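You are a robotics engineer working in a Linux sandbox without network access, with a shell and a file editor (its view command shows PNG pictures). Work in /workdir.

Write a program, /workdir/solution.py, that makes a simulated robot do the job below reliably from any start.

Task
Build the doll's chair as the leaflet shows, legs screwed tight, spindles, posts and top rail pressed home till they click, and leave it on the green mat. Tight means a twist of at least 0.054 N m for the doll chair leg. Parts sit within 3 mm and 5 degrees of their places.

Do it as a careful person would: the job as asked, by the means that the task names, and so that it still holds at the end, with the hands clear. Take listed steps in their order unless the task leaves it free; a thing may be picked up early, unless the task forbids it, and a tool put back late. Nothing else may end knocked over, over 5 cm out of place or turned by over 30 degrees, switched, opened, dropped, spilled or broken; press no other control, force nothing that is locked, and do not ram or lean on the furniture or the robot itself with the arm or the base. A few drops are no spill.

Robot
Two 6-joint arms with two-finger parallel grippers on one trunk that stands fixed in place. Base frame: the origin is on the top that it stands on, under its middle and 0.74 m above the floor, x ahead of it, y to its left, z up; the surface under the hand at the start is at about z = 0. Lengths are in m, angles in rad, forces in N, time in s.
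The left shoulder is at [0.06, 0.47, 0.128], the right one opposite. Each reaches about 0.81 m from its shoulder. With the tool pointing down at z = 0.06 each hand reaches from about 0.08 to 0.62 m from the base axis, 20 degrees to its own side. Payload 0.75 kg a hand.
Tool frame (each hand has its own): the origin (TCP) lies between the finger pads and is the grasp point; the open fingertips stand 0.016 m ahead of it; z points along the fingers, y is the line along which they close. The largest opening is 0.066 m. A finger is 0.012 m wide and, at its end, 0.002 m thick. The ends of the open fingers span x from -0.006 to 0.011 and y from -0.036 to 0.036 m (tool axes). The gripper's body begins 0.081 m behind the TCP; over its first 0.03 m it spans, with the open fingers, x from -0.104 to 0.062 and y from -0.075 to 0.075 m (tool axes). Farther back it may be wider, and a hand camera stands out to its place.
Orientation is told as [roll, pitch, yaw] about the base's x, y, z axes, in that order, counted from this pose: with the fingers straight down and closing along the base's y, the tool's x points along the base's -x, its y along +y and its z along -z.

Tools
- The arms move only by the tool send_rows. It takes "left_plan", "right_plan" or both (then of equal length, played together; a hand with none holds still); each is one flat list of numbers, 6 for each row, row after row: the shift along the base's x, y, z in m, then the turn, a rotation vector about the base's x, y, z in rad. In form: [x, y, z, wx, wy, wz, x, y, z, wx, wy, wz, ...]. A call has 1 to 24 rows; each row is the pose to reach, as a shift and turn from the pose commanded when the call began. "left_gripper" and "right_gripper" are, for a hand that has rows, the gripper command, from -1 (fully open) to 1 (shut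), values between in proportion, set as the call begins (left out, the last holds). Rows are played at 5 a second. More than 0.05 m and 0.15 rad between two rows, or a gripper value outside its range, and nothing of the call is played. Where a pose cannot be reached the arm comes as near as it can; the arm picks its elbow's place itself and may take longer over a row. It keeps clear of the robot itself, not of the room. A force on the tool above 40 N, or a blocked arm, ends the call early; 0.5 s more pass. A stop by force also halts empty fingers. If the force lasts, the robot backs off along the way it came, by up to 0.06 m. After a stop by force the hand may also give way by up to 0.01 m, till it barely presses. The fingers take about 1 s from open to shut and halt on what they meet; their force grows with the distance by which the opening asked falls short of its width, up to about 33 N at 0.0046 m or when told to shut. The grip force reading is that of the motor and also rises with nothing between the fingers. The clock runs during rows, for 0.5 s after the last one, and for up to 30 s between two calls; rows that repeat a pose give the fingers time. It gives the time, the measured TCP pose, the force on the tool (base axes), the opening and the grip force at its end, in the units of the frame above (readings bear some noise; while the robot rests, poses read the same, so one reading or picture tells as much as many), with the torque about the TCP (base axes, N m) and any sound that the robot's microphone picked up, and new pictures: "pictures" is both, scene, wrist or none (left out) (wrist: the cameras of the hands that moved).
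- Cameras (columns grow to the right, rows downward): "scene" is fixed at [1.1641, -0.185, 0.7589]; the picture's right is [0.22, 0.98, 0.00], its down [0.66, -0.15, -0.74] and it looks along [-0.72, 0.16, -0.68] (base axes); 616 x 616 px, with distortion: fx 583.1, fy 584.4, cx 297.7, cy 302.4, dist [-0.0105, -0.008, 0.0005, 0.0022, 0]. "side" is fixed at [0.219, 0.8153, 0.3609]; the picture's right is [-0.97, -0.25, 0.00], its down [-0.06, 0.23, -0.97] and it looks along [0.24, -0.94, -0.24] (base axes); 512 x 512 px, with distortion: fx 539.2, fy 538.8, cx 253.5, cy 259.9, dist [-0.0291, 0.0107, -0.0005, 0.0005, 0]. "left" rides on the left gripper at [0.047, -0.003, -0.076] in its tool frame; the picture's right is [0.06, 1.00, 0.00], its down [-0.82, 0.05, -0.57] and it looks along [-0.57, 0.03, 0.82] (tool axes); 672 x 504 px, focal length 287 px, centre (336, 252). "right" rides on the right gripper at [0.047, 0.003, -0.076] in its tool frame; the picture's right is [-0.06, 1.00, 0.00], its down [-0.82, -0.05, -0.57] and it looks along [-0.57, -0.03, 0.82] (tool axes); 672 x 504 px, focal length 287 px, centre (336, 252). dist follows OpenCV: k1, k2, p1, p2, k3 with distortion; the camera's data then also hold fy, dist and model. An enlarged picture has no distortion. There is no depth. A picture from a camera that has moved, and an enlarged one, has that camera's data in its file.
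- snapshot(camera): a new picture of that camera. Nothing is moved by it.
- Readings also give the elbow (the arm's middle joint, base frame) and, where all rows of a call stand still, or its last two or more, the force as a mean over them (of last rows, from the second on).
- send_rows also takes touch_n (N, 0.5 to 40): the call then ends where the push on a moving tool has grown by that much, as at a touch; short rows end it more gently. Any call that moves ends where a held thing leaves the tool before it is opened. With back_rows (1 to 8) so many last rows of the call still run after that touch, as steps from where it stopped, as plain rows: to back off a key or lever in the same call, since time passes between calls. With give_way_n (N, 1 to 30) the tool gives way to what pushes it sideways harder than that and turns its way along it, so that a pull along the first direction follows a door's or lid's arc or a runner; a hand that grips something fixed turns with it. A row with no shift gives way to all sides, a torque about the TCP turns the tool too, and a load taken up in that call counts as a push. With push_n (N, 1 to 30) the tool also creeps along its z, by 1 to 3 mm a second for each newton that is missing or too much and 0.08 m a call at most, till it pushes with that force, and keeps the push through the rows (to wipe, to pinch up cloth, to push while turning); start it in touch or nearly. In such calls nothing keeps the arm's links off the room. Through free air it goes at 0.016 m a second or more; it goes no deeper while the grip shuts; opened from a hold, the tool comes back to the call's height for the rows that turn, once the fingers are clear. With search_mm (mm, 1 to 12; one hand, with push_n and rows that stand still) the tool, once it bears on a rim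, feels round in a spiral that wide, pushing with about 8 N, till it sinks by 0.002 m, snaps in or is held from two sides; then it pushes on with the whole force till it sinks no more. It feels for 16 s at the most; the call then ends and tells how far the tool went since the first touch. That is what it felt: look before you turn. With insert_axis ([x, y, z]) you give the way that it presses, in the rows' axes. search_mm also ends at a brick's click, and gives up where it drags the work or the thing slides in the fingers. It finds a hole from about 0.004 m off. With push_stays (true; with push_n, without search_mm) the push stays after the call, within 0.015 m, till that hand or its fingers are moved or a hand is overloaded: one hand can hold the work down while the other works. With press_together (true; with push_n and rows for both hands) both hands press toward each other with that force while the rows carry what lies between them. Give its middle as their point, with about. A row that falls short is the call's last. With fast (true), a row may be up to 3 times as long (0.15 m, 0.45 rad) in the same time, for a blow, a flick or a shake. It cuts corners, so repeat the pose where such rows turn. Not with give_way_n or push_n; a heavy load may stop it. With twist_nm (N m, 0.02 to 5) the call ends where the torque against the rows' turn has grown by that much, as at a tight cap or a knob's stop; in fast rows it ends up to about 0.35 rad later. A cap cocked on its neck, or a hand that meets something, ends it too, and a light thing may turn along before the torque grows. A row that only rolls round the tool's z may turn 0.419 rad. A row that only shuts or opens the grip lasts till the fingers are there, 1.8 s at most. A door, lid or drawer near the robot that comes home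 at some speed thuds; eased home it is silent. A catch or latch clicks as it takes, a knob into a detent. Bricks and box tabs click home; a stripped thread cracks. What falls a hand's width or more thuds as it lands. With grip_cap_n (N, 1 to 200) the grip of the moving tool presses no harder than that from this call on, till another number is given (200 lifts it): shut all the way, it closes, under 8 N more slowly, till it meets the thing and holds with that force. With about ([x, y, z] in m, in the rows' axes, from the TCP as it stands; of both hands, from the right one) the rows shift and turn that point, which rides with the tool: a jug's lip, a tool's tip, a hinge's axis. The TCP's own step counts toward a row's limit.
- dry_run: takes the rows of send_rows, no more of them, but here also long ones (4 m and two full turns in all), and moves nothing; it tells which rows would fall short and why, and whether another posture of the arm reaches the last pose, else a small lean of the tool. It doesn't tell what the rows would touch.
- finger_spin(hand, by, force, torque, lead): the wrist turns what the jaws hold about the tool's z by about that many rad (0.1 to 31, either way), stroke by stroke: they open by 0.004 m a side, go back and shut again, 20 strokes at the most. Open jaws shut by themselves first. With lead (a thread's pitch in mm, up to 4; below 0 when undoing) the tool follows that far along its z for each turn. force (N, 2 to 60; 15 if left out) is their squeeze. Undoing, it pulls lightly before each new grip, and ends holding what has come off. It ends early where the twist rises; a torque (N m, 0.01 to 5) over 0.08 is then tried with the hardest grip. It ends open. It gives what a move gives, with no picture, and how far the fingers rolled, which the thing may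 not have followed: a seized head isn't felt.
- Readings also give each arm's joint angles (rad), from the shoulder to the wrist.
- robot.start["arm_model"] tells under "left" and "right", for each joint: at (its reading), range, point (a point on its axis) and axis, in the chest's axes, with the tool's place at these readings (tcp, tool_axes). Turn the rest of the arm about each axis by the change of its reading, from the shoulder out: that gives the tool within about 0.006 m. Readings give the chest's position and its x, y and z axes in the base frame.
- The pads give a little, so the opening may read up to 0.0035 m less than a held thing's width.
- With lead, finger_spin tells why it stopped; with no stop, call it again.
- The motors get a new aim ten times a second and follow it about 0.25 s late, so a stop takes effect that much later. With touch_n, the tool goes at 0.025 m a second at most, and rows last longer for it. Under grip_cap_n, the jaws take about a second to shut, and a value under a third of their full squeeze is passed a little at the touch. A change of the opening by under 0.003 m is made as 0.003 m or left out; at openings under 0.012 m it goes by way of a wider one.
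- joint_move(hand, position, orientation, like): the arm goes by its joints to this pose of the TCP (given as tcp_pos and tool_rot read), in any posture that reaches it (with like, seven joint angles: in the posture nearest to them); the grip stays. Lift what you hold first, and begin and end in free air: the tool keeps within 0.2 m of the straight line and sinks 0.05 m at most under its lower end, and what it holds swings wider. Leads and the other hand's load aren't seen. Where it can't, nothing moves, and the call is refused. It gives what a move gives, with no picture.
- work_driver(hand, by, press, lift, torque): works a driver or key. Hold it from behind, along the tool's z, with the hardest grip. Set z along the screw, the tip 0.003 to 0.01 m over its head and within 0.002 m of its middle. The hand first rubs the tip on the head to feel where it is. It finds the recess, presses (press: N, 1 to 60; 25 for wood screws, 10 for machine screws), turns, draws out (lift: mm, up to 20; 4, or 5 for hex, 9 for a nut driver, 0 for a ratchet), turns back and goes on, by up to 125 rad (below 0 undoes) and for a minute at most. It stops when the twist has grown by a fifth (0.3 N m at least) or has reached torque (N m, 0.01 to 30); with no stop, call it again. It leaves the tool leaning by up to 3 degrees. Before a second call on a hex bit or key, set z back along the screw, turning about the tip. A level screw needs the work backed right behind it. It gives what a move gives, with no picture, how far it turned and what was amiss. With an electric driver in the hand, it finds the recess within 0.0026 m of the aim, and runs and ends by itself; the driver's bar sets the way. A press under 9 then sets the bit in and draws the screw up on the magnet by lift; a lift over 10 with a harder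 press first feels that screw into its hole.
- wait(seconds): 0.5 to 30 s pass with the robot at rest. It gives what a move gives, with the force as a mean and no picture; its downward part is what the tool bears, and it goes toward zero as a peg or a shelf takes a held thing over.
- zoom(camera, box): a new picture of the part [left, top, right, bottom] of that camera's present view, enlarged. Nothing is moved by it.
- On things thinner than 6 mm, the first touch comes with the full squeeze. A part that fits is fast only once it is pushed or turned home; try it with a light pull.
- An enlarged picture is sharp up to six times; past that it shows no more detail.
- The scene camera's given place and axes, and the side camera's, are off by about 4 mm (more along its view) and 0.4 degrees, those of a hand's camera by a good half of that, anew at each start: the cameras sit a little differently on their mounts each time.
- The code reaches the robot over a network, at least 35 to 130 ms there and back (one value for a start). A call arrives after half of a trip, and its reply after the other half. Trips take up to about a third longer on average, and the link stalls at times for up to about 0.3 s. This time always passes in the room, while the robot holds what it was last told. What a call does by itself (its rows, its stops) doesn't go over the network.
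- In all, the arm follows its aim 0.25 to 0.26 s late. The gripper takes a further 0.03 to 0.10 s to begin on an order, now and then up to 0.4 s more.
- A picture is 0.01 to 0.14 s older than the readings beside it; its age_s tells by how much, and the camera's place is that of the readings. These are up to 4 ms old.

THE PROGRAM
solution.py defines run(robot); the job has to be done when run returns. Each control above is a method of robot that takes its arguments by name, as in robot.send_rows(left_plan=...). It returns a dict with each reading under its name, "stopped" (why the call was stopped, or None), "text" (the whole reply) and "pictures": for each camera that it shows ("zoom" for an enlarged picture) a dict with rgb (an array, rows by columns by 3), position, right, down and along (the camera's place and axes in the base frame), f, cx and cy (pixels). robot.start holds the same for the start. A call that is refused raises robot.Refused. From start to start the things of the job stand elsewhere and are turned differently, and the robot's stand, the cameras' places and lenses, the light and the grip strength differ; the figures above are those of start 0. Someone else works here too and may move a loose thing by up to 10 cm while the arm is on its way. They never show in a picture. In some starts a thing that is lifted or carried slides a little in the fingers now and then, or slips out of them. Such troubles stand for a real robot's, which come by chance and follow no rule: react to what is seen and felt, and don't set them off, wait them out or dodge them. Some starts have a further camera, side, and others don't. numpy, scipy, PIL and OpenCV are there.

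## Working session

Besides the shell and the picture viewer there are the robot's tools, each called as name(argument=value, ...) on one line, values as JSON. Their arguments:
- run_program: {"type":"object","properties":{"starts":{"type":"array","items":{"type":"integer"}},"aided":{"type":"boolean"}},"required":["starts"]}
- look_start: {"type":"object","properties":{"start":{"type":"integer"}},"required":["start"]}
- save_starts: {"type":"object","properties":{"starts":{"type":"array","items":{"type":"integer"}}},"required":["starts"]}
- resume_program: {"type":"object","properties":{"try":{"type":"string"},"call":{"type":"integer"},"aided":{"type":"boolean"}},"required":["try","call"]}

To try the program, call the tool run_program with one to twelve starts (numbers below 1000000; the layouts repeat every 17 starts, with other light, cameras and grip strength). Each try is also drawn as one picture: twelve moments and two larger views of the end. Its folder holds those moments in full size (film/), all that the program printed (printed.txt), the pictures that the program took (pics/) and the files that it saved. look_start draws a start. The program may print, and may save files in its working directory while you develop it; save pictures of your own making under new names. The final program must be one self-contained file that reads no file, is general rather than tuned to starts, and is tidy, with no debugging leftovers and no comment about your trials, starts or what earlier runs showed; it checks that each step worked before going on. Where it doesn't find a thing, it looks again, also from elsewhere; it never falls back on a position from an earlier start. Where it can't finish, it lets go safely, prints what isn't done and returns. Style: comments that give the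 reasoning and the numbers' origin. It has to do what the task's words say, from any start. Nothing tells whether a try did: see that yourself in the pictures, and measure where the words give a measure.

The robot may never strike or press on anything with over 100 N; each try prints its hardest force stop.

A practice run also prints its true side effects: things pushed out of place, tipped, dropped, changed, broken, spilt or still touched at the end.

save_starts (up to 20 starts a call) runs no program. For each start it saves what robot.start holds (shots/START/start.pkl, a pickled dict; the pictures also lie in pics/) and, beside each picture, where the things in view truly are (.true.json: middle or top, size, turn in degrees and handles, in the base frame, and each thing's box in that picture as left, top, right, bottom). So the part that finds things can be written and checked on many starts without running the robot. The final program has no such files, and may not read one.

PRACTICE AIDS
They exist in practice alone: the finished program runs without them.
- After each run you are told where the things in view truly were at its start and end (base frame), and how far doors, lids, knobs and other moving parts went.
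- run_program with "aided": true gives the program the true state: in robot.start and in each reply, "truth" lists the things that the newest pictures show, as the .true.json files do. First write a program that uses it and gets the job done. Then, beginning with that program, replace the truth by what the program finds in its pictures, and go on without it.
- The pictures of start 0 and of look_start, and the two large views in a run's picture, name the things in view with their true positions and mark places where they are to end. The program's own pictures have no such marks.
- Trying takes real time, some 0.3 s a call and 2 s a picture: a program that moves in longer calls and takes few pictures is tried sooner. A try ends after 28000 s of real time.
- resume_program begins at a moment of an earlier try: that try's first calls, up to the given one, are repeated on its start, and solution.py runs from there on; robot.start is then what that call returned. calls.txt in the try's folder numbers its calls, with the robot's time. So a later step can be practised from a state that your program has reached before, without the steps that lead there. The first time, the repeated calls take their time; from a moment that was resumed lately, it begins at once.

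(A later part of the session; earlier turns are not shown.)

```bash
cd /workdir; cat src/j_skills.py
```

```text
# ---------------------------------------------------------------- handling

BACK = pose([0, 0, -0.05])  # a grip is approached and left along the fingers
HOVER = 0.035
FLANK = np.array([0.0115, 0, 0.002])  # on the lower side of the shut fingers, which is level at a tilt of 1.3


def spin(angle):
    return pose(axes=rot(EZ * angle))


def rod_grip(height, tilt, depth=0.0):
    """Tool pose in a rod's frame; the rod passes at that height, depth ahead of the TCP."""
    axes = tool_axes(0, tilt)
    return pose(EZ * height - axes[:, 2] * depth, axes)


def shallow_grips(kind, height, tilts):
    """Grips with the fingertips' lowest corner level with the side of a rod, to take it when it lies."""
    return [(rod_grip(height, tilt, FINGERTIP - (0.9 * kind.girth - 0.007 * abs(np.cos(tilt))) / np.sin(tilt)) @ spin(roll),
             0.62 - 0.2 * abs(tilt - 1.6)) for tilt in tilts for roll in (0, np.pi)]


def rail_grip(angle, tilt, roll):
    """Tool pose in the rail's frame, leaning along it. The part of the fingers that lies on the rail has
    its middle at that angle of the arc."""
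    return pose(on_arc(angle) + level(-angle) * 0.012 * tilt ** 3 + EZ * 0.013, tool_axes(-angle, tilt, roll))


def any_grips(part):
    """Grips, each with its merit, that only have to hold a piece for the other hand. The best leave a rod's
    top or the rail's middle free."""
    if isinstance(part, Rod):
        return [(grip, merit * (1 - 3 * height)) for height in (0.03, 0.062, 0.098)
                for grip, merit in shallow_grips(part, height, (0.8, 1.2, 1.57, 1.95, 2.35))]
    grips = []
    for angle, tilt, roll in itertools.product((-0.4, -0.2, 0, 0.2, 0.4), (-0.7, -0.35, 0, 0.35, 0.7), (0, np.pi)):
        top = rail_grip(angle, tilt, roll)
        sides = [pose(on_arc(angle) - 0.009 * way, np.c_[np.cross(EZ, way), EZ, way]) @ spin(roll)
                 for way in (level(tilt - angle + np.pi / 2), level(tilt - angle - np.pi / 2))]
        grips += [(grip, 0.5 + 0.3 * abs(angle) - 0.2 * abs(tilt)) for grip in [top, part.reversal @ top] + sides]
    return grips


def rise(part, T, G, opening):
    """How far the table, under a part at T, keeps the hand above the tool pose G (below 0: the room left)."""
    body = part.balls(T)
    return np.min(body[:, 2] - body[:, 3]) - apply(G, finger_skin(opening))[:, 2].min()


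def straddles(G, opening, obstacles):
    """Whether something, such as a tray's rim, stands up between the fingertips and would be pinched too."""
    line = apply(G, beads((0, -opening / 2, FINGERTIP), (0, opening / 2, FINGERTIP), 0, 11)[:, :3]) - EZ * 0.006
    room = np.min([distance(line) for distance in obstacles], axis=0)
    return room.min() < min(room[0] - 0.002, room[-1] - 0.002, 0.001)


class Hands(Finder):
    """Skills that need one arm to work and the other to watch or hold."""

    def best_spin(self, arm, part, T, grip, obstacles, play):
        """Rating and tool pose of the best way to have a grip on a part at T, with that play of the fingers."""
        best, opening = (-9.0, None), part.across(grip) + play
        for angle in part.spins:
            G = T @ spin(angle) @ grip
            lift = max(rise(part, T, G, opening) + 0.006, 0)
            if lift < 0.024 and not (lift > 0 and straddles(G, opening, obstacles)):
                rating = arm.rate([G @ BACK, shifted(G, EZ * lift), shifted(G, EZ * HOVER)], obstacles, opening)
                best = max(best, (rating * (1 - lift / 0.03), G), key=lambda b: b[0])
        return best

    def plan_grip(self, arm, parts, goal, grips):
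        """Rating, part and tool pose of the best way to take one of some like parts so that it can be put
        at the goal. Grips are tool poses in the part's frame, each with its merit."""
        best = (0.0, None, None)
        for grip, merit in sorted(grips, key=lambda g: -g[1]):
            if merit <= best[0]:
                break
            place, _ = self.best_spin(arm, parts[0], goal, grip, self.things(arm, parts[:1]), 0.004)
            for part in parts:
                if place * merit > best[0]:
                    pick, G = self.best_spin(arm, part, part.T, grip, self.things(arm, [part]), 0.02)
                    best = max(best, (min(pick, place) * merit, part, G), key=lambda b: b[0])
        return best

    def approach(self, arm, T, opening, margin=0.02):
        """Bring the empty hand to a pose, with its fingers that far open."""
        self.put_aside(arm)
        self.travel(arm, arm.posture(T), margin, **arm.jaws(opening))

    def pick(self, arm, part, G, force):
        """Take a part in the tool pose G, after a last look from close by."""
        grip, tip = inv(part.T) @ G, 0.005 if isinstance(part.parent, Tray) else 0.03
        self.approach(arm, G @ BACK, part.across(grip) + 0.02, 0.03)
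        pictures = [self.look(owner, part.corners(), 0.025) for owner in (arm, self.scene)]
        free = freedoms(part.T, np.diag([0.006, 0.006, 0.001 + 0.08 * tip]), np.diag([tip, tip, 0.05]))
        T, quality = self.fit([part], part.T, free, pictures)
        self.note("pick", part.name, mm(difference(T, part.T)), quality.round(2))
        self.keep("pick", pictures, [part], T)
        if quality.mean() < 0.42:
            part.lost = part.parent is None
            raise Trouble(f"the {part.name} is not where it was")
        moved, part.T, q = difference(T, part.T), T, arm.inverse(T @ grip, arm.q)
        if q is None or norm(moved[:3]) > 0.018 or norm(moved[3:]) > 0.2 or arm.clearance(q, self.things(arm, [part]), PALM) < 0:
            raise Trouble(f"the {part.name} needs another grip")
        self.seize(arm, part, T @ grip, force)
        arm.glide(shifted(arm.T, EZ * HOVER), 0.006)

    def seize(self, arm, part, G, force):
        lift = max(rise(part, part.T, G, arm.opening) + 0.004, 0) * (part.parent not in self.arms)
        arm.glide(shifted(G, EZ * lift), 0.008)
        arm.settle(shifted(G, EZ * lift), tolerance=0.001, tries=4)
        if lift > 0:
            arm.glide(shifted(G, -EZ * 0.001), 0.002, free=False)
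        self.note("seize", mm(lift), mm(difference(arm.T, G)), arm.force)
        arm.take(part, force, lift > 0)
        self.note("seized", mm(difference(arm.T, G)), arm.opening)
        part.attach(arm)

    def plan_meeting(self, part, grips):
        """The posture in which a hand best holds a part out to the other, and that one's grip, out of some
        with their merit."""
        giver, taker, best = part.parent, self.other(part.parent), (0.0, None, None)
        for _ in range(6000):
            grip, merit = grips[self.draw.integers(len(grips))]
            grip, place = spin(self.draw.choice(part.spins)) @ grip, self.draw.uniform((0.25, -0.2, 0.18), (0.5, 0.2, 0.36))
            G = pose(place, tool_axes(heading(place - taker.shoulder) + self.draw.uniform(-1, 1),
                                      self.draw.uniform(0, 1.8), self.draw.uniform(-3, 3)))
            held = G @ inv(grip) @ inv(part.local)
            q = giver.posture(held) if merit > best[0] else None
            if q is not None and giver.clearance(q, self.things(giver), giver.hand_balls) > 0.02:
                around = self.things(taker, [part]) + [balls(giver.bare(q))]
                rating = min(taker.rate([G @ BACK, G], around, part.across(grip) + 0.02),
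                             giver.rate([held, held @ BACK], self.things(giver), giver.opening))
                best = max(best, (merit * rating, q, grip), key=lambda b: b[0])
        self.note("meeting", giver.name, round(best[0], 2), best[2] is not None and mm(best[2][:3, 3]))
        if best[1] is None:
            raise Trouble(f"no way to pass the {part.name} to the other hand")
        return best[1:]

    def hand_over(self, part, grips, force):
        giver, taker = part.parent, self.other(part.parent)
        self.put_aside(taker)
        self.park(taker)
        q, grip = self.plan_meeting(part, grips)
        self.travel(giver, q)
        giver.settle(giver.forward(q), tolerance=0.002, tries=2)
        giver.relax()
        self.approach(taker, part.T @ grip @ BACK, part.across(grip) + 0.02)
        self.check_held(giver, part, [self.look(owner, part.corners(), 0.02) for owner in (self.scene, *self.arms)])
        taker.glide(part.T @ grip @ BACK)
        self.seize(taker, part, part.T @ grip, force)
        giver.relax()
        self.release(giver, 0.02)
        self.park(giver)

    def carried_to(self, arm, part, T):
        """The tool pose that puts a held part at T with the least turn."""
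        now = part.T
        turn = between(now[:3, 2], T[:3, 2]) if isinstance(part, Rod) else difference(T, now)[3:]
        return shifted(turned(arm.T, turn, now[:3, 3]), T[:3, 3] - now[:3, 3])

    def bring(self, arm, part, T):
        """The posture that holds a part just above a pose."""
        rating, G = self.best_spin(arm, part, T, inv(part.local), self.things(arm), 0.004)
        if rating <= 0:
            raise Trouble(f"no room for the hand with the {part.name}")
        return arm.posture(shifted(G, EZ * HOVER))

    def offer(self, arm, part, mouth):
        """Hold a part over its place (mouth: its pose in the seat's frame as it first touches) and
        measure both with the scene camera and the other hand's."""
        T = self.seat.T @ mouth
        q = self.bring(arm, part, T)
        points = np.vstack([T[:3, 3], part.balls(shifted(T, EZ * HOVER))[:, :3]])
        across = arm.forward(q)[:2, 1]  # along this line the pads fix it
        self.watch(self.other(arm), {part: points}, q, 2 * np.outer(across, across))
        self.travel(arm, q)
        arm.settle(arm.forward(q), tolerance=0.002, tries=2)
        self.inspect(arm, part)

    def lay(self, arm, part, T):
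        """Put a held part down."""
        self.travel(arm, self.bring(arm, part, T), 0.02)
        self.place_held(arm, part, [self.look(owner, part.corners()) for owner in (self.scene, arm)])
        G = self.carried_to(arm, part, T)
        G = shifted(G, EZ * max(rise(part, T, G, arm.opening), 0))
        arm.glide(shifted(G, EZ * 0.008))
        arm.settle(shifted(G, EZ * 0.005), tolerance=0.002, tries=2)
        arm.glide(shifted(G, -EZ * 0.002), 0.002, free=False)
        part.parent, part.local = None, T
        self.release(arm, 0.02)
        self.park(arm)
        self.locate([part])

    def put_aside(self, arm):
        """Lay down what a hand holds, if anything."""
        part, best = self.load(arm), (0.0, None)
        if part is None:
            return
        for T in itertools.islice(self.free_places(arm, part), 200):
            best = max(best, (self.best_spin(arm, part, T, inv(part.local), self.things(arm), 0.02)[0], T), key=lambda b: b[0])
            if best[0] > 0.7:
                break
        if best[1] is None:
            raise Trouble(f"no place to lay the {part.name} down")
        self.lay(arm, part, best[1])

    def inspect(self, arm, part):
        both = np.vstack([part.corners(), self.seat.corners()])
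        pictures = [self.look(owner, both) for owner in (self.scene, self.other(arm))]
        if not self.place_work(pictures):
            raise Trouble("the seat is not where it was")
        self.check_held(arm, part, pictures + [self.look(arm, part.corners())])

    def check_held(self, arm, part, pictures):
        found = any(self.place_held(arm, part, pictures, spread) for spread in (1, 4))
        self.keep("inspect", pictures, [part] + self.work)
        if not found:
            raise Trouble(f"the {part.name} is not in the fingers")

    def enter(self, arm, rod, mouth, depth):
        """Lower a held rod until its tip has sunk that far into its hole."""
        for _ in range(3):
            T = self.seat.T @ mouth
            G, tip = self.carried_to(arm, rod, T), rod.local[:3, 3]
            arm.glide(shifted(G, EZ * 0.008))
            arm.settle(shifted(G, EZ * 0.008), tip, 0.001, 3)
            arm.settle(shifted(G, EZ * 0.003), tip)
            self.note("above", mm(rod.T[:3, 3] - T[:3, 3]))
            arm.glide(shifted(G, -EZ * (depth + 0.003)), 0.002, free=False)
            lowest = rod.T[2, 3]
            if T[2, 3] - lowest < depth - 0.001:
                self.push(arm, shifted(G, -EZ * depth), rod.T[:3, 3], 9)
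            sunk = T[2, 3] - min(lowest, rod.T[2, 3])
            self.note("enter", mm(sunk), mm(rod.T[:3, 3] - T[:3, 3]))
            if sunk > depth - 0.002:
                self.inspect(arm, rod)
                off = apply(inv(self.seat.T @ mouth), rod.T[:3, 3])
                self.note("entered", mm(off))
                if norm(off[:2] / rod.doubt) < 1 and off[2] < 0.0024 - depth:
                    return
            down = arm.T
            arm.glide(shifted(G, EZ * 0.02))
            if depth and self.comes_along(mouth[:3, 3]):  # then it has caught after all
                arm.glide(down, 0.003, free=False)
                return self.inspect(arm, rod)
            self.inspect(arm, rod)
        raise Trouble(f"the {rod.name} does not go into its hole")

    def comes_along(self, point):
        """Whether a point of the seat's frame is seen well above its place."""
        T, pictures = self.seat.T, self.look_at_work()
        free = freedoms(T, np.eye(3) * 0.005, np.eye(3) * 0.06)
        fits = [self.fit(self.work, shifted(T, EZ * up), free, pictures) for up in (0, 0.012, 0.024)]
        seen, quality = max(fits, key=lambda fit: fit[1].mean())
        self.note("along", mm(apply(seen, point) - apply(T, point)), quality.round(2))
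        return apply(seen, point)[2] > apply(T, point)[2] + 0.01 and quality.mean() > 0.42

    def release(self, arm, play, back=BACK):
        """Open the fingers by some play and draw them off."""
        arm.grip(arm.opening + play)
        arm.glide(arm.T @ back, 0.007)

    def plan_hold(self, arm, spots, busy):
        """Rating, spot and tool pose of the best way to press on the seat with the fingertips, at one of
        some spots with their merit, keeping clear of the balls busy."""
        obstacles, best = self.things(arm, [self.seat]) + [balls(busy)], (0.0, None, None)
        for spot, merit in sorted(spots, key=lambda s: -s[1]):
            for aside in (0, 0.3, -0.3, 0.6, -0.6, 0.9, -0.9):
                for tilt, roll in itertools.product((0.4, 0.6, 0.8, 1.0), (0, np.pi)):
                    worth = merit * (1 - 0.1 * abs(aside))
                    axes = tool_axes(heading(spot - arm.shoulder) + aside, tilt, roll)
                    G = pose(spot - axes @ [-0.006 if roll else 0.008, 0, FINGERTIP], axes)  # the tip's lowest corner
                    if worth > best[0]:
                        best = max(best, (worth * arm.rate([shifted(G, EZ * 0.03), G], obstacles, 0.014), spot, G), key=lambda b: b[0])
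        return best

    def hold_down(self, arm, spots, busy, force):
        _, spot, G = self.plan_hold(arm, spots, busy)
        if G is None:
            raise Trouble("no room to hold the seat")
        self.note("hold", round(_, 2), mm(spot))
        self.approach(arm, shifted(G, EZ * 0.03), 0.014)
        arm.glide(shifted(G, EZ * 0.008))
        arm.settle(shifted(G, EZ * 0.004), tolerance=0.002, tries=3)
        arm.glide(G, 0.002, free=False)
        arm.command([arm.aim + share * arm.lean(spot, -EZ * force) for share in (0.3, 0.6, 1)])
        self.note("held down", mm(difference(arm.T, G)[:3]))
        if arm.T[2, 3] < G[2, 3] - 0.005:
            raise Trouble("the fingertips missed the seat")

    def let_up(self, arm):
        arm.glide(shifted(arm.T, EZ * 0.03), 0.008)

    def push(self, arm, G, point, most):
        """Push down on a point with a force that grows up to the most, or till something clicks, and keep
        the hand from drifting aside from G."""
        q, trim, clicks = arm.inverse(G, arm.q), np.zeros(6), self.clicks
        rest = q - arm.lag(q, arm.way)
        for force in np.arange(3, most + 1, 3):
            arm.command([rest + trim + arm.lean(point, -EZ * force)])
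            miss = difference(G, arm.T)
            self.note("push", force, mm(miss), arm.force)
            # At a reading of 40 N the robot would stop by itself and lose its aim.
            if self.clicks > clicks or miss[2] > 0.012 or norm(arm.force) > 33:
                break
            trim += 0.6 * np.linalg.solve(arm.jacobian(arm.q, arm.T[:3, 3]), miss * [1, 1, 0, 1, 1, 1])
        arm.command([rest + share * (arm.aim - rest) for share in (0.66, 0.33, 0)])
        arm.relax()

    def press_top(self, arm, part, top):
        """Press on a point of a part with the flank of the shut fingers; a grip slides on it at 22 N. Tells
        whether it clicked."""
        obstacles, options = self.things(arm, [part]), []
        for tilt, angle in itertools.product((1.2, 1.3), ROUND):
            axes = tool_axes(heading(arm.T[:3, 2]) + angle, tilt)
            G = pose(top - axes @ FLANK, axes)
            rating = min(arm.rate([shifted(G, EZ * 0.02), G], obstacles, 0.0), 0.5) * (1 - 0.2 * abs(wrap(angle)))
            options.append((rating, G))
        rating, G = max(options, key=lambda option: option[0])
        if rating <= 0:
            raise Trouble(f"no room to press the {part.name}")
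        self.approach(arm, shifted(G, EZ * 0.015), 0, 0.01)
        arm.settle(shifted(G, EZ * 0.004), FLANK, 0.001, 4)
        arm.glide(G, 0.002, free=False)
        clicks = self.clicks
        self.push(arm, G, top, 48)
        self.note("pressed", round(rating, 2), self.clicks - clicks, self.true(part))
        arm.glide(shifted(G, EZ * 0.02))
        return self.clicks > clicks

    def loose(self, kind, arm):
        """Parts of a kind that are not fitted yet, the nearest to the arm first."""
        found = [part for part in self.parts if isinstance(part, kind) and part.parent is not self.seat]
        return sorted(found, key=lambda part: norm(part.T[:3, 3] - arm.shoulder))

    def free_places(self, arm, part):
        """Random poses in which a part can lie on a tray or on the table, among the other things and in
        the scene camera's sight."""
        trays = [tray for tray in self.parts if isinstance(tray, Tray)]
        known = np.vstack([thing.corners() for thing in trays + [self.mat, self.leaflet]])
        hull, things = cv2.convexHull(np.float32(known[:, :2])), self.things(arm, [part])
        work, view = np.vstack([fitted.balls() for fitted in self.work]), self.scene.lens
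        for _ in range(6000):
            T = pose(arm.shoulder * [1, 1, 0] + self.draw.uniform(0.3, 0.6) * level(self.draw.uniform(-1.5, 1.5)))
            T = shifted(T @ spin(self.draw.uniform(0, 2 * np.pi)) @ part.rest, EZ * self.floor(T[:3, 3]))
            points = part.balls(T)[:, :3] + ring(0.01, 0.005, 5)[:, None]  # raised, and with room to spare
            if (all(cv2.pointPolygonTest(hull, point[:2].tolist(), False) > 0 for point in points[0, [0, -1]])
                    and min(thing.obstacle()(points).min() for thing in (self.mat, self.leaflet)) > 0.04
                    and min((distance(points) - part.beads[:, 3]).min() for distance in things) > 0.003
                    and view.shows(points[0], work).all()):
                yield T

    def usable(self, arm, part, goal, grips):
        """Those of some grips with which the arm can put a part at the goal."""
        return [grip for grip in grips if self.best_spin(arm, part, goal, grip[0], self.things(arm, [part]), 0.004)[0] > 0.1]

    def restage(self, arm, part, goal, grips, force):
        """Lay a part down anew, so that it can be taken in a grip that suits its goal. Tells whether it did."""
        now, best, ahead = part.T, (0.2, None, None), self.usable(arm, part, goal, grips)
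        for count, T in enumerate(itertools.islice(self.free_places(arm, part), 300)):
            part.T = T
            second = self.plan_grip(arm, [part], goal, ahead)[0]
            part.T = now
            if second > best[0]:
                first, _, G = self.plan_grip(arm, [part], T, grips)
                best = max(best, (min(first, second), T, G), key=lambda b: b[0])
            if best[0] > 0.7 - count / 400:
                break
        self.note("restage", round(best[0], 2), best[1] is not None and mm(flat_place(best[1])))
        if best[1] is not None:
            self.pick(arm, part, best[2], force)
            self.lay(arm, part, best[1])
        return best[1] is not None

    def take_up(self, arm, kind, goal, grips, force):
        """Pick up a part of a kind: in a grip that suits its goal if there is one, else with either hand in any."""
        for tray in {part.parent for part in self.loose(kind, arm)} - {None}:
            self.check_tray(tray)
        parts = self.loose(kind, arm)
        rating, part, G = self.plan_grip(arm, parts, goal, grips)
        if rating < 0.15 and kind is Rail and parts[0].T[2, 2] > 0.9 and self.restage(arm, parts[0], goal, grips, force):
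            rating, part, G = self.plan_grip(arm, parts, goal, grips)
        best = (rating, arm, part, G)
        for hand, part in itertools.product(self.arms, parts if rating < 0.1 else ()):
            for grip, merit in any_grips(part):
                rating, G = self.best_spin(hand, part, part.T, grip, self.things(hand, [part]), 0.02)
                best = max(best, (rating * merit, hand, part, G), key=lambda b: b[0])
        rating, hand, part, G = best
        self.note("fetch", kind.name, hand.name, round(rating, 2))
        if rating <= 0:
            raise Trouble(f"no grip on the {kind.name}")
        if hand is not arm:
            self.park(arm)
        self.pick(hand, part, G, force)
        return part

    def fetch(self, arm, kind, goal, grips, force):
        """Get a part of a kind into the arm's fingers, in a grip with which it can be put at the goal."""
        held = [part for part in self.loose(kind, arm) if part.parent in self.arms]
        part = held[0] if held else self.take_up(arm, kind, goal, grips, force)
        for _ in range(5):
            if part.parent is arm and self.suits(arm, part, goal, grips):
                return part
            others = [(grip, 0.4 * merit) for grip, merit in any_grips(part)]
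            self.hand_over(part, others if part.parent is arm else others + 5 * self.usable(arm, part, goal, grips), force)
        raise Trouble(f"no good grip on the {kind.name}")

    def suits(self, arm, part, goal, grips):
        """Whether a part is held much as in one of some grips, and so that it can be put at the goal."""
        grip = inv(part.local)
        alike = any(abs(grip[2, 3] - good[2, 3]) < 0.018 and abs(grip[2, 2] - good[2, 2]) < 0.3 for good, _ in grips)
        return alike and self.best_spin(arm, part, goal, grip, self.things(arm), 0.004)[0] > 0
```

```bash
cd /workdir; cat src/j_work.py; sed -n 1,200p src/k_job.py
```

```text
# ---------------------------------------------------------------- moving the work

LEG_GRIP = 0.106  # above the stud's tip
STOOL_HEIGHT = SEAT_SIZE[2] + Leg.length - Leg.shank
WIDE_BACK = pose([0, 0, -0.07])
Move = collections.namedtuple("Move", "rating arm grip part path")  # the grip is a tool pose in the seat's frame


class Mover(Hands):
    """Carries the seat with all that is fitted to it. It is lifted: sliding it round takes more twist
    than a grip on a leg can give."""

    def leg_grips(self):
        """The fingers close along the line to the seat's middle, so that its weight bears on the pads and
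        not on their friction."""
        return [(leg.local @ spin(heading(inv(leg.local)[:3, 3]) + angle) @ rod_grip(LEG_GRIP, tilt), leg, 1 - abs(tilt))
                for tilt in (0, 0.3, -0.3) for leg in self.work if isinstance(leg, Leg) for angle in (np.pi / 2, -np.pi / 2)]

    def edge_grips(self):
        """The fingers lie 45 mm deep on the seat's faces, half way between two legs."""
        grips, seat = [], block(np.eye(4), SEAT_SIZE)
        for side, slant, face in itertools.product(range(4), np.radians(np.arange(-40, 41, 10)), (EZ, -EZ)):
            out = level(side * np.pi / 2 + slant)
            grip = pose(level(side * np.pi / 2) * SEAT_SIZE / 2 - 0.03 * out, np.c_[np.cross(out, face), face, -out])
            if np.min(seat(apply(grip, PALM[:, :3])) - PALM[:, 3]) > 0.005:
                grips.append((grip, self.seat, 1 - 0.2 * abs(slant)))
        return grips

    def hops(self, goal, around):
        """Paths of the seat, 25 mm clear of the mat, to over a goal, each with a rating of its room."""
        start, back = self.seat.T, inv(self.seat.T)
        load = np.vstack([part.balls(back @ part.T) for part in self.work])
        step = difference(goal, start)
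        for whole_turn in (0, 2 * np.pi)[:1 + (norm(step[3:]) > 2.5)]:
            path, room = [], 1.0
            for share in np.linspace(0, 1, 13):
                T = stepped(start, share * (step - whole_turn * np.r_[0, 0, 0, unit(step[3:])]))
                path.append(shifted(T, EZ * max(MAT_TOP + 0.025 - np.min(apply(T, load[:, :3])[:, 2] - load[:, 3]), 0)))
                room = min(room, *((distance(apply(path[-1], load[:, :3])) - load[:, 3]).min() / 0.02 for distance in around))
            yield path + [goal], room

    def plan_move(self, arms, grips, goals, least=0.0):
        """The best way to bring the seat to one of the goals (poses with their merit), or None."""
        best, hops = None, {}
        for arm in arms:
            around = self.things(arm, self.work)
            for grip, part, firm in grips:
                G, opening = self.seat.T @ grip, part.width + 0.028
                first = arm.rate([G @ WIDE_BACK, G], self.things(arm, [part]), opening)
                for index, (goal, worth) in sorted(enumerate(goals), key=lambda g: -g[1][1]):
                    merit = firm * worth
                    if first * merit <= least:
                        break
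                    ends = min(first, arm.rate([goal @ grip, goal @ grip @ WIDE_BACK], around, opening))
                    if ends * merit <= least:
                        continue
                    hops[index] = hops.get(index) or list(self.hops(goal, around))
                    for path, room in hops[index]:
                        rating = merit * min(ends, room, arm.rate([G] + [T @ grip for T in path], around, part.width))
                        if rating > least:
                            least, best = rating, Move(rating, arm, grip, part, path)
        return best

    def stand_by(self, move):
        """Bring the other arm to watch while one makes a move."""
        back = inv(self.seat.T)
        work = [part.balls(T @ back @ part.T) for part in self.work for T in move.path]
        postures = [move.arm.posture(T @ move.grip) for T in [self.seat.T] + move.path]
        self.watch(self.other(move.arm), {self.seat: apply(move.path[-1], INSERTS)}, postures[-1],
                   busy=work + [move.arm.balls(q) for q in postures])

    def hangs(self):
        """Whether the work is seen in the hand that holds it. Corrects its place."""
        seat, pictures = self.seat, self.look_at_work()
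        for spread in (1, 3):
            T, quality = self.fit(self.work, seat.T, spread * freedoms(seat.T, np.eye(3) * 0.005, np.eye(3) * 0.04), pictures)
            self.note("aloft", mm(difference(T, seat.T)), quality.round(2))
            if quality.mean() > 0.42:
                seat.T = T
                self.keep("aloft", pictures, self.work)
                return True
        return False

    def take_work(self, move):
        arm, seat = move.arm, self.seat
        self.approach(arm, seat.T @ move.grip @ WIDE_BACK, move.part.width + 0.028)
        if not (self.place_work(self.look_at_work()) if seat.parent is None else self.hangs()):
            raise Trouble("the seat is not where it was")
        arm.glide(seat.T @ move.grip, 0.008)
        arm.settle(seat.T @ move.grip, tolerance=0.001, tries=4)
        arm.take(move.part, 200)
        self.note("taken", arm.opening, mm(difference(arm.T, seat.T @ move.grip)))
        seat.attach(arm)

    def leave_work(self, move):
        move.arm.bias = move.arm.unloaded  # what it has learnt since is the sag under the load
        move.arm.relax()
        self.release(move.arm, 0.028, WIDE_BACK)

    def carry_work(self, move):
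        arm, grip = move.arm, inv(self.seat.local)
        arm.glide(move.path[0] @ grip, 0.004)
        arm.glide([T @ grip for T in move.path[1:-1]], 0.012)
        self.note("carried", arm.opening, mm(difference(arm.T, move.path[-2] @ grip)), mm(self.seat.T[:3, 3]), self.true(self.seat))
        if not arm.holds():
            raise Trouble("the work slipped out of the fingers")

    def set_down(self, move):
        arm, seat = move.arm, self.seat
        if not self.hangs():
            raise Trouble("the work does not hang as it should")
        arm.glide(shifted(move.path[-1] @ inv(seat.local), -EZ * 0.002), 0.003, free=False)
        seat.parent, seat.local = None, move.path[-1]
        self.leave_work(move)
        if not self.place_work(self.look_at_work(), arm.T[:3, 3]):
            raise Trouble("the seat is not where it should be")

    def move_work(self, arms, grips, goals):
        move = self.plan_move(arms, grips, goals)
        if move is None:
            raise Trouble("no way to move the work")
        self.stand_by(move)
        self.take_work(move)
        self.carry_work(move)
        self.set_down(move)


# ---------------------------------------------------------------- the legs

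LEG_GRIPS = [(rod_grip(height, tilt, depth), merit - 0.1 * tilt) for tilt in np.arange(0.4, 1.35, 0.15)
             for height, depth, merit in ((0.114, 0.002, 1), (0.122, 0.007, 0.7))]  # the second reaches farther
LEG_GRIPS += shallow_grips(Leg, 0.1, (0.7, 0.85, 1.0, 1.15, 1.3, 1.45))
THUMB_SPOTS = np.array([(x, y, -11) for y, row in ((-55, (0, 28, -28)), (55, (0, 22, -22)), (0, (66, -66, 0)), (-15, (66, -66)))
                        for x in row]) / 1000  # on the seat's underside, clear of the legs


def leg_place(insert, depth):
    """Pose of a leg in the seat's frame with its stud that deep in an insert."""
    return pose(insert + EZ * depth, FLIPPED)


class LegFitter(Mover):
    """Screws the legs into the upturned seat and stands the stool up."""

    def vacant(self, place):
        """Whether an insert or hole of the seat has no part in it."""
        return all(norm(part.local[:3, 3] - place) > 0.015 for part in self.work[1:])

    def over_leg(self, arm, T):
        """Tool pose for a grip from straight above on a leg at T, the wrist rolled back."""
        return pose(apply(T, EZ * LEG_GRIP), tool_axes(heading(T[:3, 3] - arm.shoulder), roll=-2.4))

    def fit_leg(self):
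        arm, free = self.right, [insert for insert in INSERTS if self.vacant(insert)]
        if self.load(arm) is None:
            self.make_way_for_legs(free)
        insert = max(free, key=lambda insert: self.ease(self.seat.T, insert))
        mouth = leg_place(insert, 0)
        leg = self.fetch(arm, Leg, self.seat.T @ mouth, LEG_GRIPS, 25)
        self.offer(arm, leg, mouth)
        self.enter(arm, leg, mouth, 0.004)  # the stud drops that far before its thread bites
        leg.parent, leg.local, leg.home = self.seat, leg_place(insert, 0.004), leg_place(insert, leg.shank)
        self.release(arm, 0.016)

    def make_way_for_legs(self, free):
        """Bring the farthest leg, and one of the free inserts, within the right hand's reach."""
        arm = self.right
        far, leaflet = self.loose(Leg, arm)[-1], [self.leaflet.obstacle()]
        if not self.tray.drawn and far.parent is self.tray and all(
                self.best_spin(arm, far, far.T, grip, leaflet, 0.014)[0] * merit < 0.3 for grip, merit in LEG_GRIPS):
            self.draw_tray()

        def best(T):
            return max(self.ease(T, insert) for insert in free)
        for _ in range(3):
            if len(free) < 4 and best(self.seat.T) < 0.6:
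                self.turn_seat(best)

    def screw(self, leg):
        arm, helper = self.right, self.left
        G = self.over_leg(arm, leg.T)
        self.approach(arm, shifted(G, EZ * 0.05), 0.036)
        q = arm.inverse(G, arm.q)
        sweep = np.vstack([arm.balls(np.r_[q[:5], roll]) for roll in np.linspace(-2.9, 2.9, 14)])
        spots = [(spot, min(norm(spot - leg.T[:3, 3]) / 0.1, 1)) for spot in apply(self.seat.T, THUMB_SPOTS)]
        self.hold_down(helper, spots, sweep, 10)
        pictures = [self.look(owner, self.seat.corners(), 0.03) for owner in (self.scene, arm)]
        self.place_work(pictures)
        self.keep("screw", pictures, self.work)
        G = self.over_leg(arm, leg.T)
        arm.glide(G, 0.008)
        self.wind(arm, G[:3, 3])
        self.note("wound", mm(difference(arm.T, G)[:3]), self.true(leg))
        leg.local, leg.fast = leg.home, True
        arm.grip(0.034)
        self.let_up(helper)
        arm.glide(arm.T @ BACK, 0.01)

    def wind(self, arm, spot):
        """Turn a leg in, with the TCP at that spot, until it resists. Held with 18 N it slips at about
        0.2 N m, which is well over what is asked and spares the thread. The seat shifts a little as the
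        leg turns; shut fingers tell where it is along one line, so each grip is at right angles to the
        last."""
        def felt():
            return spot + arm.T[:3, 1] * ((arm.T[:3, 3] - spot) @ arm.T[:3, 1])

        resisted = False
        for _ in range(12):
            arm.settle(pose(spot, rot(between(arm.T[:3, 2], -EZ)) @ arm.T[:3, :3]), tolerance=0.001, tries=4)
            arm.relax()
            arm.grip(0, 18, 6)
            width, spot = arm.opening, felt()
            if abs(width - Leg.width) > 0.005:
                raise Trouble("the leg is not between the fingers")
            if resisted:
                twists = []
                for _ in range(4):
                    arm.roll(0.035)
                    twists.append(-arm.twist)
                self.note("prove", np.round(twists, 2), arm.opening)
                if np.mean(twists[1:]) > 0.12:  # the joint's own friction reads as 0.03 N m
                    return
            resisted = False
            log = []  #dev
            while not resisted and arm.aim[5] < 2.3:
                arm.roll(0.39)
                resisted = -arm.twist > 0.11 or arm.opening < width - 0.0015
                log.append(-arm.twist)  #dev
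            spot = felt()
            self.note("wind", np.round(log, 2), width, arm.opening, mm(arm.T[:3, 3]), mm(spot))
            arm.grip(0.034, rows=3)
            arm.roll(-np.pi * next(half for half in (1.5, 0.5, -0.5) if arm.aim[5] - half * np.pi > -2.85))
        raise Trouble("the leg does not get tight")

    def draw_tray(self):
        """The leaflet stands under the right upper arm, which comes down on it when it stretches for the
        farthest leg. So the tray is taken by its rim and drawn 3 cm nearer, well within what may be."""
        arm, tray, options = self.right, self.tray, []
        pull = -0.034 * level(heading(tray.T[:3, 3] - arm.shoulder))
        rim = tray.half - tray.width / 2
        spots = [(x, rim[1], 0) for x in np.arange(0.03, 0.1, 0.01)] + [(rim[0], y, np.pi / 2) for y in np.arange(0.075, 0.12, 0.01)]
        for x, y, angle in spots:
            for half_turn in (0, np.pi):
                G = tray.T @ pose([x, y, tray.floor + 0.003 + FINGERTIP], tool_axes(angle + half_turn))
                lever = abs(np.cross(G[:3, 3] - tray.T[:3, 3], unit(pull))[2])  # would swing the tray
                rating = min(arm.rate([G @ BACK, G], self.things(arm, [tray]), 0.026),
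                             arm.rate([G, shifted(G, pull)], [self.leaflet.obstacle()], 0.026))
                options.append((rating * (1 - 6 * lever), G))
        rating, G = max(options, key=lambda option: option[0])
        self.note("tray", round(rating, 2), mm(apply(inv(tray.T), G[:3, 3])))
        if rating <= 0:
            raise Trouble("no grip on the tray")
        self.approach(arm, G @ BACK, 0.026)
        arm.glide(shifted(G, EZ * 0.012))
        arm.settle(shifted(G, EZ * 0.006), tolerance=0.002, tries=3)
        arm.glide(shifted(G, -EZ * 0.005), 0.002, free=False)  # till a fingertip rests on the tray's floor
        arm.take(tray, 20)
        self.note("rim", arm.opening, mm(difference(arm.T, G)[:3]))
        before, tray.drawn = arm.T[:3, 3], True
        arm.glide(shifted(G, pull), 0.003, free=False)
        tray.T = shifted(tray.T, (arm.T[:3, 3] - before) * [1, 1, 0])
        self.note("drawn", mm(arm.T[:3, 3] - before), self.true(tray))
        self.release(arm, 0.012)

    def ease(self, T, insert):
        """From 1 down to 0 as an insert of a seat at T turns away from the right shoulder. Farther round,
        a hand that points straight down cannot reach it, or the left hand finds no room beside it."""
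        off = heading(T[:3, :3] @ insert) - heading(self.right.shoulder - T[:3, 3]) - 0.1
        return float(np.clip(1 - (wrap(off) / 1.15) ** 2, 0.01, 1))

    def turn_seat(self, merit):
        """Turn the upturned seat to a pose of greater merit."""
        self.locate([self.mat])
        poses = [(upturned_seat(*self.mat.T[:2, 3], heading(self.seat.T[:3, 0]) + turn), turn) for turn in wrap(ROUND)]
        self.move_work([self.right], self.leg_grips(), [(T, merit(T) * (1 - 0.03 * abs(turn))) for T, turn in poses])

    def standing(self):
        """Poses in which the chair may stand, with their merit. The left hand reaches all the holes only
        if the back faces it and is as near as the mat allows."""
        towards = heading(self.left.shoulder - self.mat.T[:3, 3])
        place = np.r_[self.mat.T[:2, 3], MAT_TOP + STOOL_HEIGHT - SEAT_SIZE[2] / 2] + 0.025 * level(towards)
        return [(pose(place, rot(EZ * (towards - np.pi / 2 + off))), 1 - 2 * abs(off)) for off in (0, 0.13, -0.13)]

    def plan_rolls(self):
        """Poses in which the right hand can hold the upturned stool out, each with the left hand's move
        from there to a standing pose; the best last."""
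        seat, now, rolls = self.seat, self.seat.T, []
        nearer = -level(heading(self.mat.T[:3, 3] - self.right.shoulder))
        for yaw, shift, height in itertools.product(ROUND, (0.06, 0.02), (0.13, 0.1)):
            seat.T = T = shifted(upturned_seat(*self.mat.T[:2, 3], yaw), nearer * shift + EZ * height)
            least = 0.7 * max([roll.rating for _, roll in rolls], default=0)
            if self.plan_move([self.right], self.leg_grips(), [(T, 1)], 0.4):
                roll = self.plan_move([self.left], self.edge_grips(), self.standing(), least)
                rolls += [(T, roll)] if roll else []
        seat.T = now
        return sorted(rolls, key=lambda r: r[1].rating)

    def stand_up(self):
        """No one grip can turn the stool over, as the hand would end inside the table. So the right hand
        holds it up by a leg, and the left takes it by the seat's edge and rolls it over."""
        self.locate([self.mat])
        rolls = self.plan_rolls()
        for _ in range(3 if rolls else 0):
            wanted, top = rolls[-1]
            lifts = ((self.plan_move([self.right], self.leg_grips(), [(T, 1)], 0.3), roll)
                     for T, roll in rolls[::-1] if roll.rating > 0.7 * top.rating)
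            lift, roll = next((pair for pair in lifts if pair[0]), (None, None))
            self.note("flip", round(top.rating, 2), lift and (round(lift.rating, 2), round(roll.rating, 2)))
            if lift:
                break
            self.turn_seat(lambda T: 0.51 + 0.49 * T[:3, 0] @ wanted[:3, 0])
        else:
            raise Trouble("no way to turn the stool over")
        self.stand_by(lift)
        self.take_work(lift)
        self.carry_work(lift)
        self.take_work(roll)
        self.leave_work(lift)
        self.park(self.right)
        self.carry_work(roll)
        self.set_down(roll)


# ---------------------------------------------------------------- the back
```

```bash
cd /workdir; sed -n 200,500p src/k_job.py
```

```text
RAIL_GRIPS = [(rail_grip(angle, tilt, roll), 1 - abs(angle) - 0.3 * abs(tilt))
              for angle in (0, -0.2, 0.2) for tilt in np.arange(-0.75, 0.8, 0.15) for roll in (0, np.pi)]
UPRIGHT_GRIPS = [(rod_grip(0.104, tilt, 0.005), 0.9 + 0.07 * tilt) for tilt in (1.45, 1.3, 1.15, 1.0)]
UPRIGHT_GRIPS += shallow_grips(Spindle, 0.1, (1.3, 1.45, 1.6))
TIP_GRIPS = [rod_grip(0.111, tilt, 0.011) for tilt in (0.8, 1.0, 1.2, 1.4)]
UPRIGHTS = [(Spindle, hole) for hole in HOLES[1:6]] + [(Post, hole) for hole in HOLES[[0, 6]]]  # in the leaflet's order
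FRONT_SPOTS = np.array([(x, y, 0.011) for x in (-0.04, 0, 0.04) for y in (-0.04, -0.02)])
STARTED = 0.005                                          # an upright stands in its hole this far above home
RAIL_HOME = pose(HOLES[3] + EZ * (0.106 + Rail.height / 2))


class BackFitter(LegFitter):
    """Presses the spindles, the posts and the top rail home."""

    def steady(self, arm, busy):
        """Hold the seat's front down: the holes lie behind the rear legs, so a push on them tips the chair."""
        spots = [(apply(self.seat.T, spot), 1 - 4 * norm(spot[:2] - [0, -0.04])) for spot in FRONT_SPOTS]
        self.hold_down(arm, spots, busy, 8)

    def fit_upright(self, kind, hole):
        arm, mouth, started = self.left, pose(hole), pose(hole + EZ * (STARTED - kind.shank))
        rod = self.fetch(arm, kind, self.seat.T @ started, UPRIGHT_GRIPS, 200)
        self.offer(arm, rod, mouth)
        self.enter(arm, rod, mouth, 0.0)
        self.steady(self.right, arm.balls())
        clicks = self.clicks
        self.start_upright(rod, started)
        self.release(arm, 0.005, inv(arm.T) @ shifted(arm.T, EZ * 0.045))
        clicked = self.clicks > clicks or self.press_top(arm, rod, rod.ends[1])
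        self.let_up(self.right)
        self.judge(rod, clicked)

    def start_upright(self, rod, started):
        """Push a held upright in far enough to stand. Beside its hole it would fall when let go, so the
        cameras check its height. In doubt it counts as in: pulling it out would tip the chair."""
        arm, clicks = self.left, self.clicks
        G = self.carried_to(arm, rod, self.seat.T @ started)
        rod.parent, rod.local, rod.home = self.seat, started, shifted(started, -EZ * STARTED)
        for force in (12, 18):
            self.push(arm, G, G[:3, 3], force)
            if self.clicks > clicks:
                return
            pictures = [self.look(owner, rod.corners(), 0.02) for owner in (self.scene, *self.arms)]
            T, quality = self.fit([rod], rod.T, freedoms(rod.T, np.eye(3) * 0.003, np.eye(3) * 0.03), pictures)
            self.note("started", mm(T[:3, 3] - rod.T[:3, 3]), quality.round(2))
            self.keep("started", pictures, [rod], T)
            if T[2, 3] < rod.T[2, 3] + 0.0025 or np.sum(quality > 0.35) < 2:
                return
        rod.parent, rod.local = arm, inv(arm.T) @ T
        raise Trouble(f"the {rod.name} stands beside its hole")

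    def press_again(self, part):
        self.inspect_back([part])
        if isinstance(part, Rail):
            self.park(self.left)
            return self.press_rail(part)
        self.steady(self.right, self.left.balls())
        clicked = self.press_top(self.left, part, part.ends[1])
        self.let_up(self.right)
        self.judge(part, clicked)

    def judge(self, part, clicked):
        """A click between two calls goes unheard. Then a part that has borne the full push must be seen
        at its home height."""
        if clicked:
            part.local = part.home
        else:
            self.inspect_back([part])
            if part.local[2, 3] > part.home[2, 3] + 0.0012:
                raise Trouble(f"the {part.name} does not click home")
        part.fast = True

    def inspect_back(self, parts):
        """Measure how high some parts of the back stand and how they lean."""
        self.park(self.right)
        targets = {part: part.balls()[:, :3] for part in parts}
        self.watch(self.right, targets, self.left.q, self.watch(self.left, targets, self.right.q))
        corners = np.vstack([part.corners() for part in parts + [self.seat]])
        pictures = [self.look(owner, corners) for owner in (self.scene, *self.arms)]
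        self.keep("back", pictures, self.work)
        self.park(self.right)
        if not self.place_work(pictures):
            raise Trouble("the chair is not where it was")
        for part in parts:
            foot = apply(part.T, EZ * 0.005) if isinstance(part, Rod) else apply(self.seat.T, HOLES[3])
            T, quality = self.fit([part], part.T, freedoms(part.T, [EZ * 0.002], [EX * 0.025, EY * 0.025], foot), pictures)
            self.note("back", part.name, mm(difference(inv(self.seat.T) @ T, part.home)[2]), mm(0.12 * (inv(self.seat.T) @ T)[:2, 2]), quality.round(2))
            if quality.max() < 0.35:
                part.attach(None)
                part.lost, part.fast = True, False
                raise Trouble(f"the {part.name} is not in its place")
            part.T = T
            part.fast &= part.local[2, 3] < part.home[2, 3] + 0.003

    def straighten(self, rod):
        """Take an upright by its top with the very fingertips, and set it plumb."""
        arm, obstacles = self.left, self.things(self.left, [rod])
        rating, G = max((self.best_spin(arm, rod, rod.T, grip, obstacles, 0.006) for grip in TIP_GRIPS), key=lambda r: r[0])
        self.note("straighten", round(rating, 2))
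        if rating < -0.3:  # a brush of a neighbour only makes that lean
            raise Trouble(f"no room to straighten the {rod.name}")
        self.approach(arm, G @ BACK, rod.width + 0.006)
        arm.glide(G @ pose(-EZ * 0.015))
        arm.settle(G @ pose(-EZ * 0.012), tolerance=0.001, tries=4)
        arm.glide(G, 0.003)
        arm.take(rod, 15)
        across = arm.T[:3, 1] * (arm.T[:3, 1] @ (arm.T[:3, 3] - G[:3, 3]))  # shutting has centred it in the fingers
        G = turned(shifted(arm.T, -across), between(rod.T[:3, 2], EZ), apply(rod.T, EZ * 0.005))
        arm.glide(G, 0.002, free=False)
        arm.settle(G, tolerance=0.0005, tries=5)
        arm.relax()
        rod.local = rod.home
        self.release(arm, 0.006)

    def true_up(self):
        """Pressing leaves uprights leaning by up to 5 mm, and the rail's holes catch a tenon from 2 mm
        off. Tells whether all are still home."""
        rods = [part for part in self.work if isinstance(part, (Spindle, Post))]
        for limit in (0.0014, 0.0016, 0.0018):
            self.inspect_back(rods)
            leaning = [rod for rod in rods if rod.length * norm(rod.local[:2, 2]) > limit]
            if not leaning or not all(rod.fast for rod in rods):
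                break
            for rod in leaning:
                self.straighten(rod)
        return all(rod.fast for rod in rods)

    def fit_rail(self):
        arm, mouth = self.right, shifted(RAIL_HOME, EZ * 0.009)
        if not self.true_up():
            return
        self.park(self.left)
        rail = self.fetch(arm, Rail, self.seat.T @ RAIL_HOME, RAIL_GRIPS, 200)
        self.offer(arm, rail, mouth)
        self.enter(arm, rail, mouth, 0.005)  # it drops freely to within 3 mm of home
        rail.parent, rail.local, rail.home = self.seat, shifted(RAIL_HOME, EZ * 0.002), RAIL_HOME
        arm.relax()
        self.release(arm, 0.016)
        self.note(self.true(rail))
        self.press_rail(rail)

    def press_rail(self, rail):
        self.judge(rail, self.press_top(self.right, rail, apply(rail.T, EZ * Rail.height / 2)))


# ---------------------------------------------------------------- the whole job

class Job(BackFitter):
    ready = done = False
    tangled = unsure = False  # after a trouble: the hands may touch something, things may have moved

    def prepare(self):
        for arm in self.arms:
            arm.swing(arm.q - [0, 0.04, 0, 0, 0, 0])
            self.travel(arm, np.r_[arm.q[0], PARKED[1:]])  # up first, as nothing is known yet of what stands about
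            self.park(arm)
        self.find_kit()
        self.calibrate_arms()
        self.take_stock()
        self.ready, self.unsure = True, False

    def well_placed(self):
        """Whether the chair has all its feet on the mat and its back to the left arm."""
        feet = apply(inv(self.mat.T) @ self.seat.T, INSERTS)[:, :2]
        off = difference(self.seat.T, self.standing()[0][0])
        return np.all(np.abs(feet) < Mat.half - 0.004) and norm(off[:3]) < 0.03 and norm(off[3:]) < 0.4

    def shift_chair(self):
        self.locate([self.mat])
        self.move_work(self.arms, self.edge_grips(), self.standing())

    def finish(self):
        for arm in self.arms:
            self.park(arm)
        self.locate([self.mat])
        if not self.place_work(self.look_at_work()):
            raise Trouble("the chair does not look as it should")
        self.done = self.well_placed()

    def free_hands(self):
        """Draw the hands off whatever they touch. They keep a load that they still hold."""
        for arm in sorted(self.arms, key=lambda arm: arm.squeeze < 5):
            load = self.load(arm)
            if load is not None and not arm.holds():
                load.attach(None)
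                load.lost, arm.bias, load = True, arm.unloaded, None
            if load is None and arm.opening > 0.004:
                arm.grip(min(arm.opening + (0.005 if arm.opening < 0.013 else 0.02), 0.066))
            for way in (EZ,) if load or arm.opening < 0.004 else (-arm.T[:3, 2], EZ):
                T = shifted(arm.T, way * 0.04)
                if arm.straight(arm.T, T, arm.q):
                    arm.glide(T, 0.006, free=False)
                    break
            arm.swing(arm.q - arm.lag(arm.q, arm.way))  # after a stop, the commanded pose is not known
        self.tangled = False

    def look_round(self):
        for arm in self.arms:
            self.park(arm)
        self.locate(self.work)
        self.take_stock()
        self.unsure = False

    def put_work_down(self):
        arm = self.seat.parent
        self.park(self.other(arm))
        goals = [(upturned_seat(*self.mat.T[:2, 3], yaw), 0.5) for yaw in ROUND]
        goals += [] if self.loose(Leg, arm) else self.standing()
        held = Seat if arm.grasp > 0.019 else Leg
        move = self.hangs() and self.plan_move([arm], [(inv(self.seat.local), held, 1)], goals)
        if not move:
            return self.let_go(arm)
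        self.carry_work(move)
        self.set_down(move)

    def next_step(self):
        """What is due now, in words and as a call, going by what is known of the work."""
        started = next((part for part in self.work[1:] if not part.fast), None)
        if self.tangled:
            return "freeing the hands", self.free_hands
        if not self.ready:
            return "finding the parts", self.prepare
        if self.seat.parent is not None:
            return "putting the work down", self.put_work_down
        if self.unsure:
            return "looking how things stand", self.look_round
        if isinstance(started, Leg):
            return "screwing a leg tight", lambda: self.screw(started)
        if self.loose(Leg, self.right):
            return "fitting a leg", self.fit_leg
        if self.seat.T[2, 2] < -0.9:
            return "standing the stool up", self.stand_up
        if not self.well_placed():
            return "standing the chair on the mat", self.shift_chair
        if started is not None:
            return f"pressing the {started.name} home", lambda: self.press_again(started)
        for kind, hole in UPRIGHTS:
            if self.vacant(hole):
                return f"fitting a {kind.name}", lambda: self.fit_upright(kind, hole)
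        if self.loose(Rail, self.right):
            return "fitting the top rail", self.fit_rail
        return "taking the last look", self.finish

    def attempt(self, what, step):
        self.note("==", what)
        try:
            step()
        except Exception as trouble:  # whatever it is, the hands must not be left as they are
            print(f"While {what}: {trouble}")
            self.mishap(trouble)
            self.tangled = self.unsure = True
            return False
        self.checkpoint(what)
        return True

    def let_go(self, arm):
        """The last resort: lower a hand's load to the table where it is, as far as the arm reaches, and open."""
        gap = min(part.corners()[:, 2].min() for part in self.parts if part.rides_with(arm))
        lower = [shifted(arm.T, -EZ * drop) for drop in np.linspace(gap - 0.01, 0, 12)]
        arm.glide(next(T for T in lower if arm.straight(arm.T, T, arm.q)), 0.003, free=False)
        load = self.load(arm)
        load.attach(None)
        load.lost, arm.bias = True, arm.unloaded
        self.release(arm, 0.02)

    def give_up(self):
        self.attempt("freeing the hands", self.free_hands)
        for arm in self.arms:
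            if self.load(arm) is not None:
                self.attempt("laying the load down", self.put_work_down if self.seat.parent is arm else lambda: self.put_aside(arm))
            if self.load(arm) is not None:
                self.attempt("letting go", lambda: self.let_go(arm))
            self.attempt("clearing the hands", lambda: self.park(arm))
        wanted = collections.Counter(leg=4, spindle=5, post=2, rail=1)
        wanted.subtract(part.name for part in self.work[1:] if part.fast)
        left = [f"{name}s to fit: {count}" for name, count in wanted.items() if count]
        print("Not done:", "; ".join(left + ["the finished chair was not seen standing on the mat"]))

    def build(self):
        failures = collections.Counter()
        for _ in range(150):  # 20 steps do the job when nothing goes wrong
            what, step = self.next_step()
            stage = what, len(self.work)
            failures[stage] += not self.attempt(what, step)
            if self.done:
                return print("The chair is built and stands on the mat.")
            if failures[stage] > 5:
                break
        self.give_up()


def run(robot):
    Job(robot).build()
```

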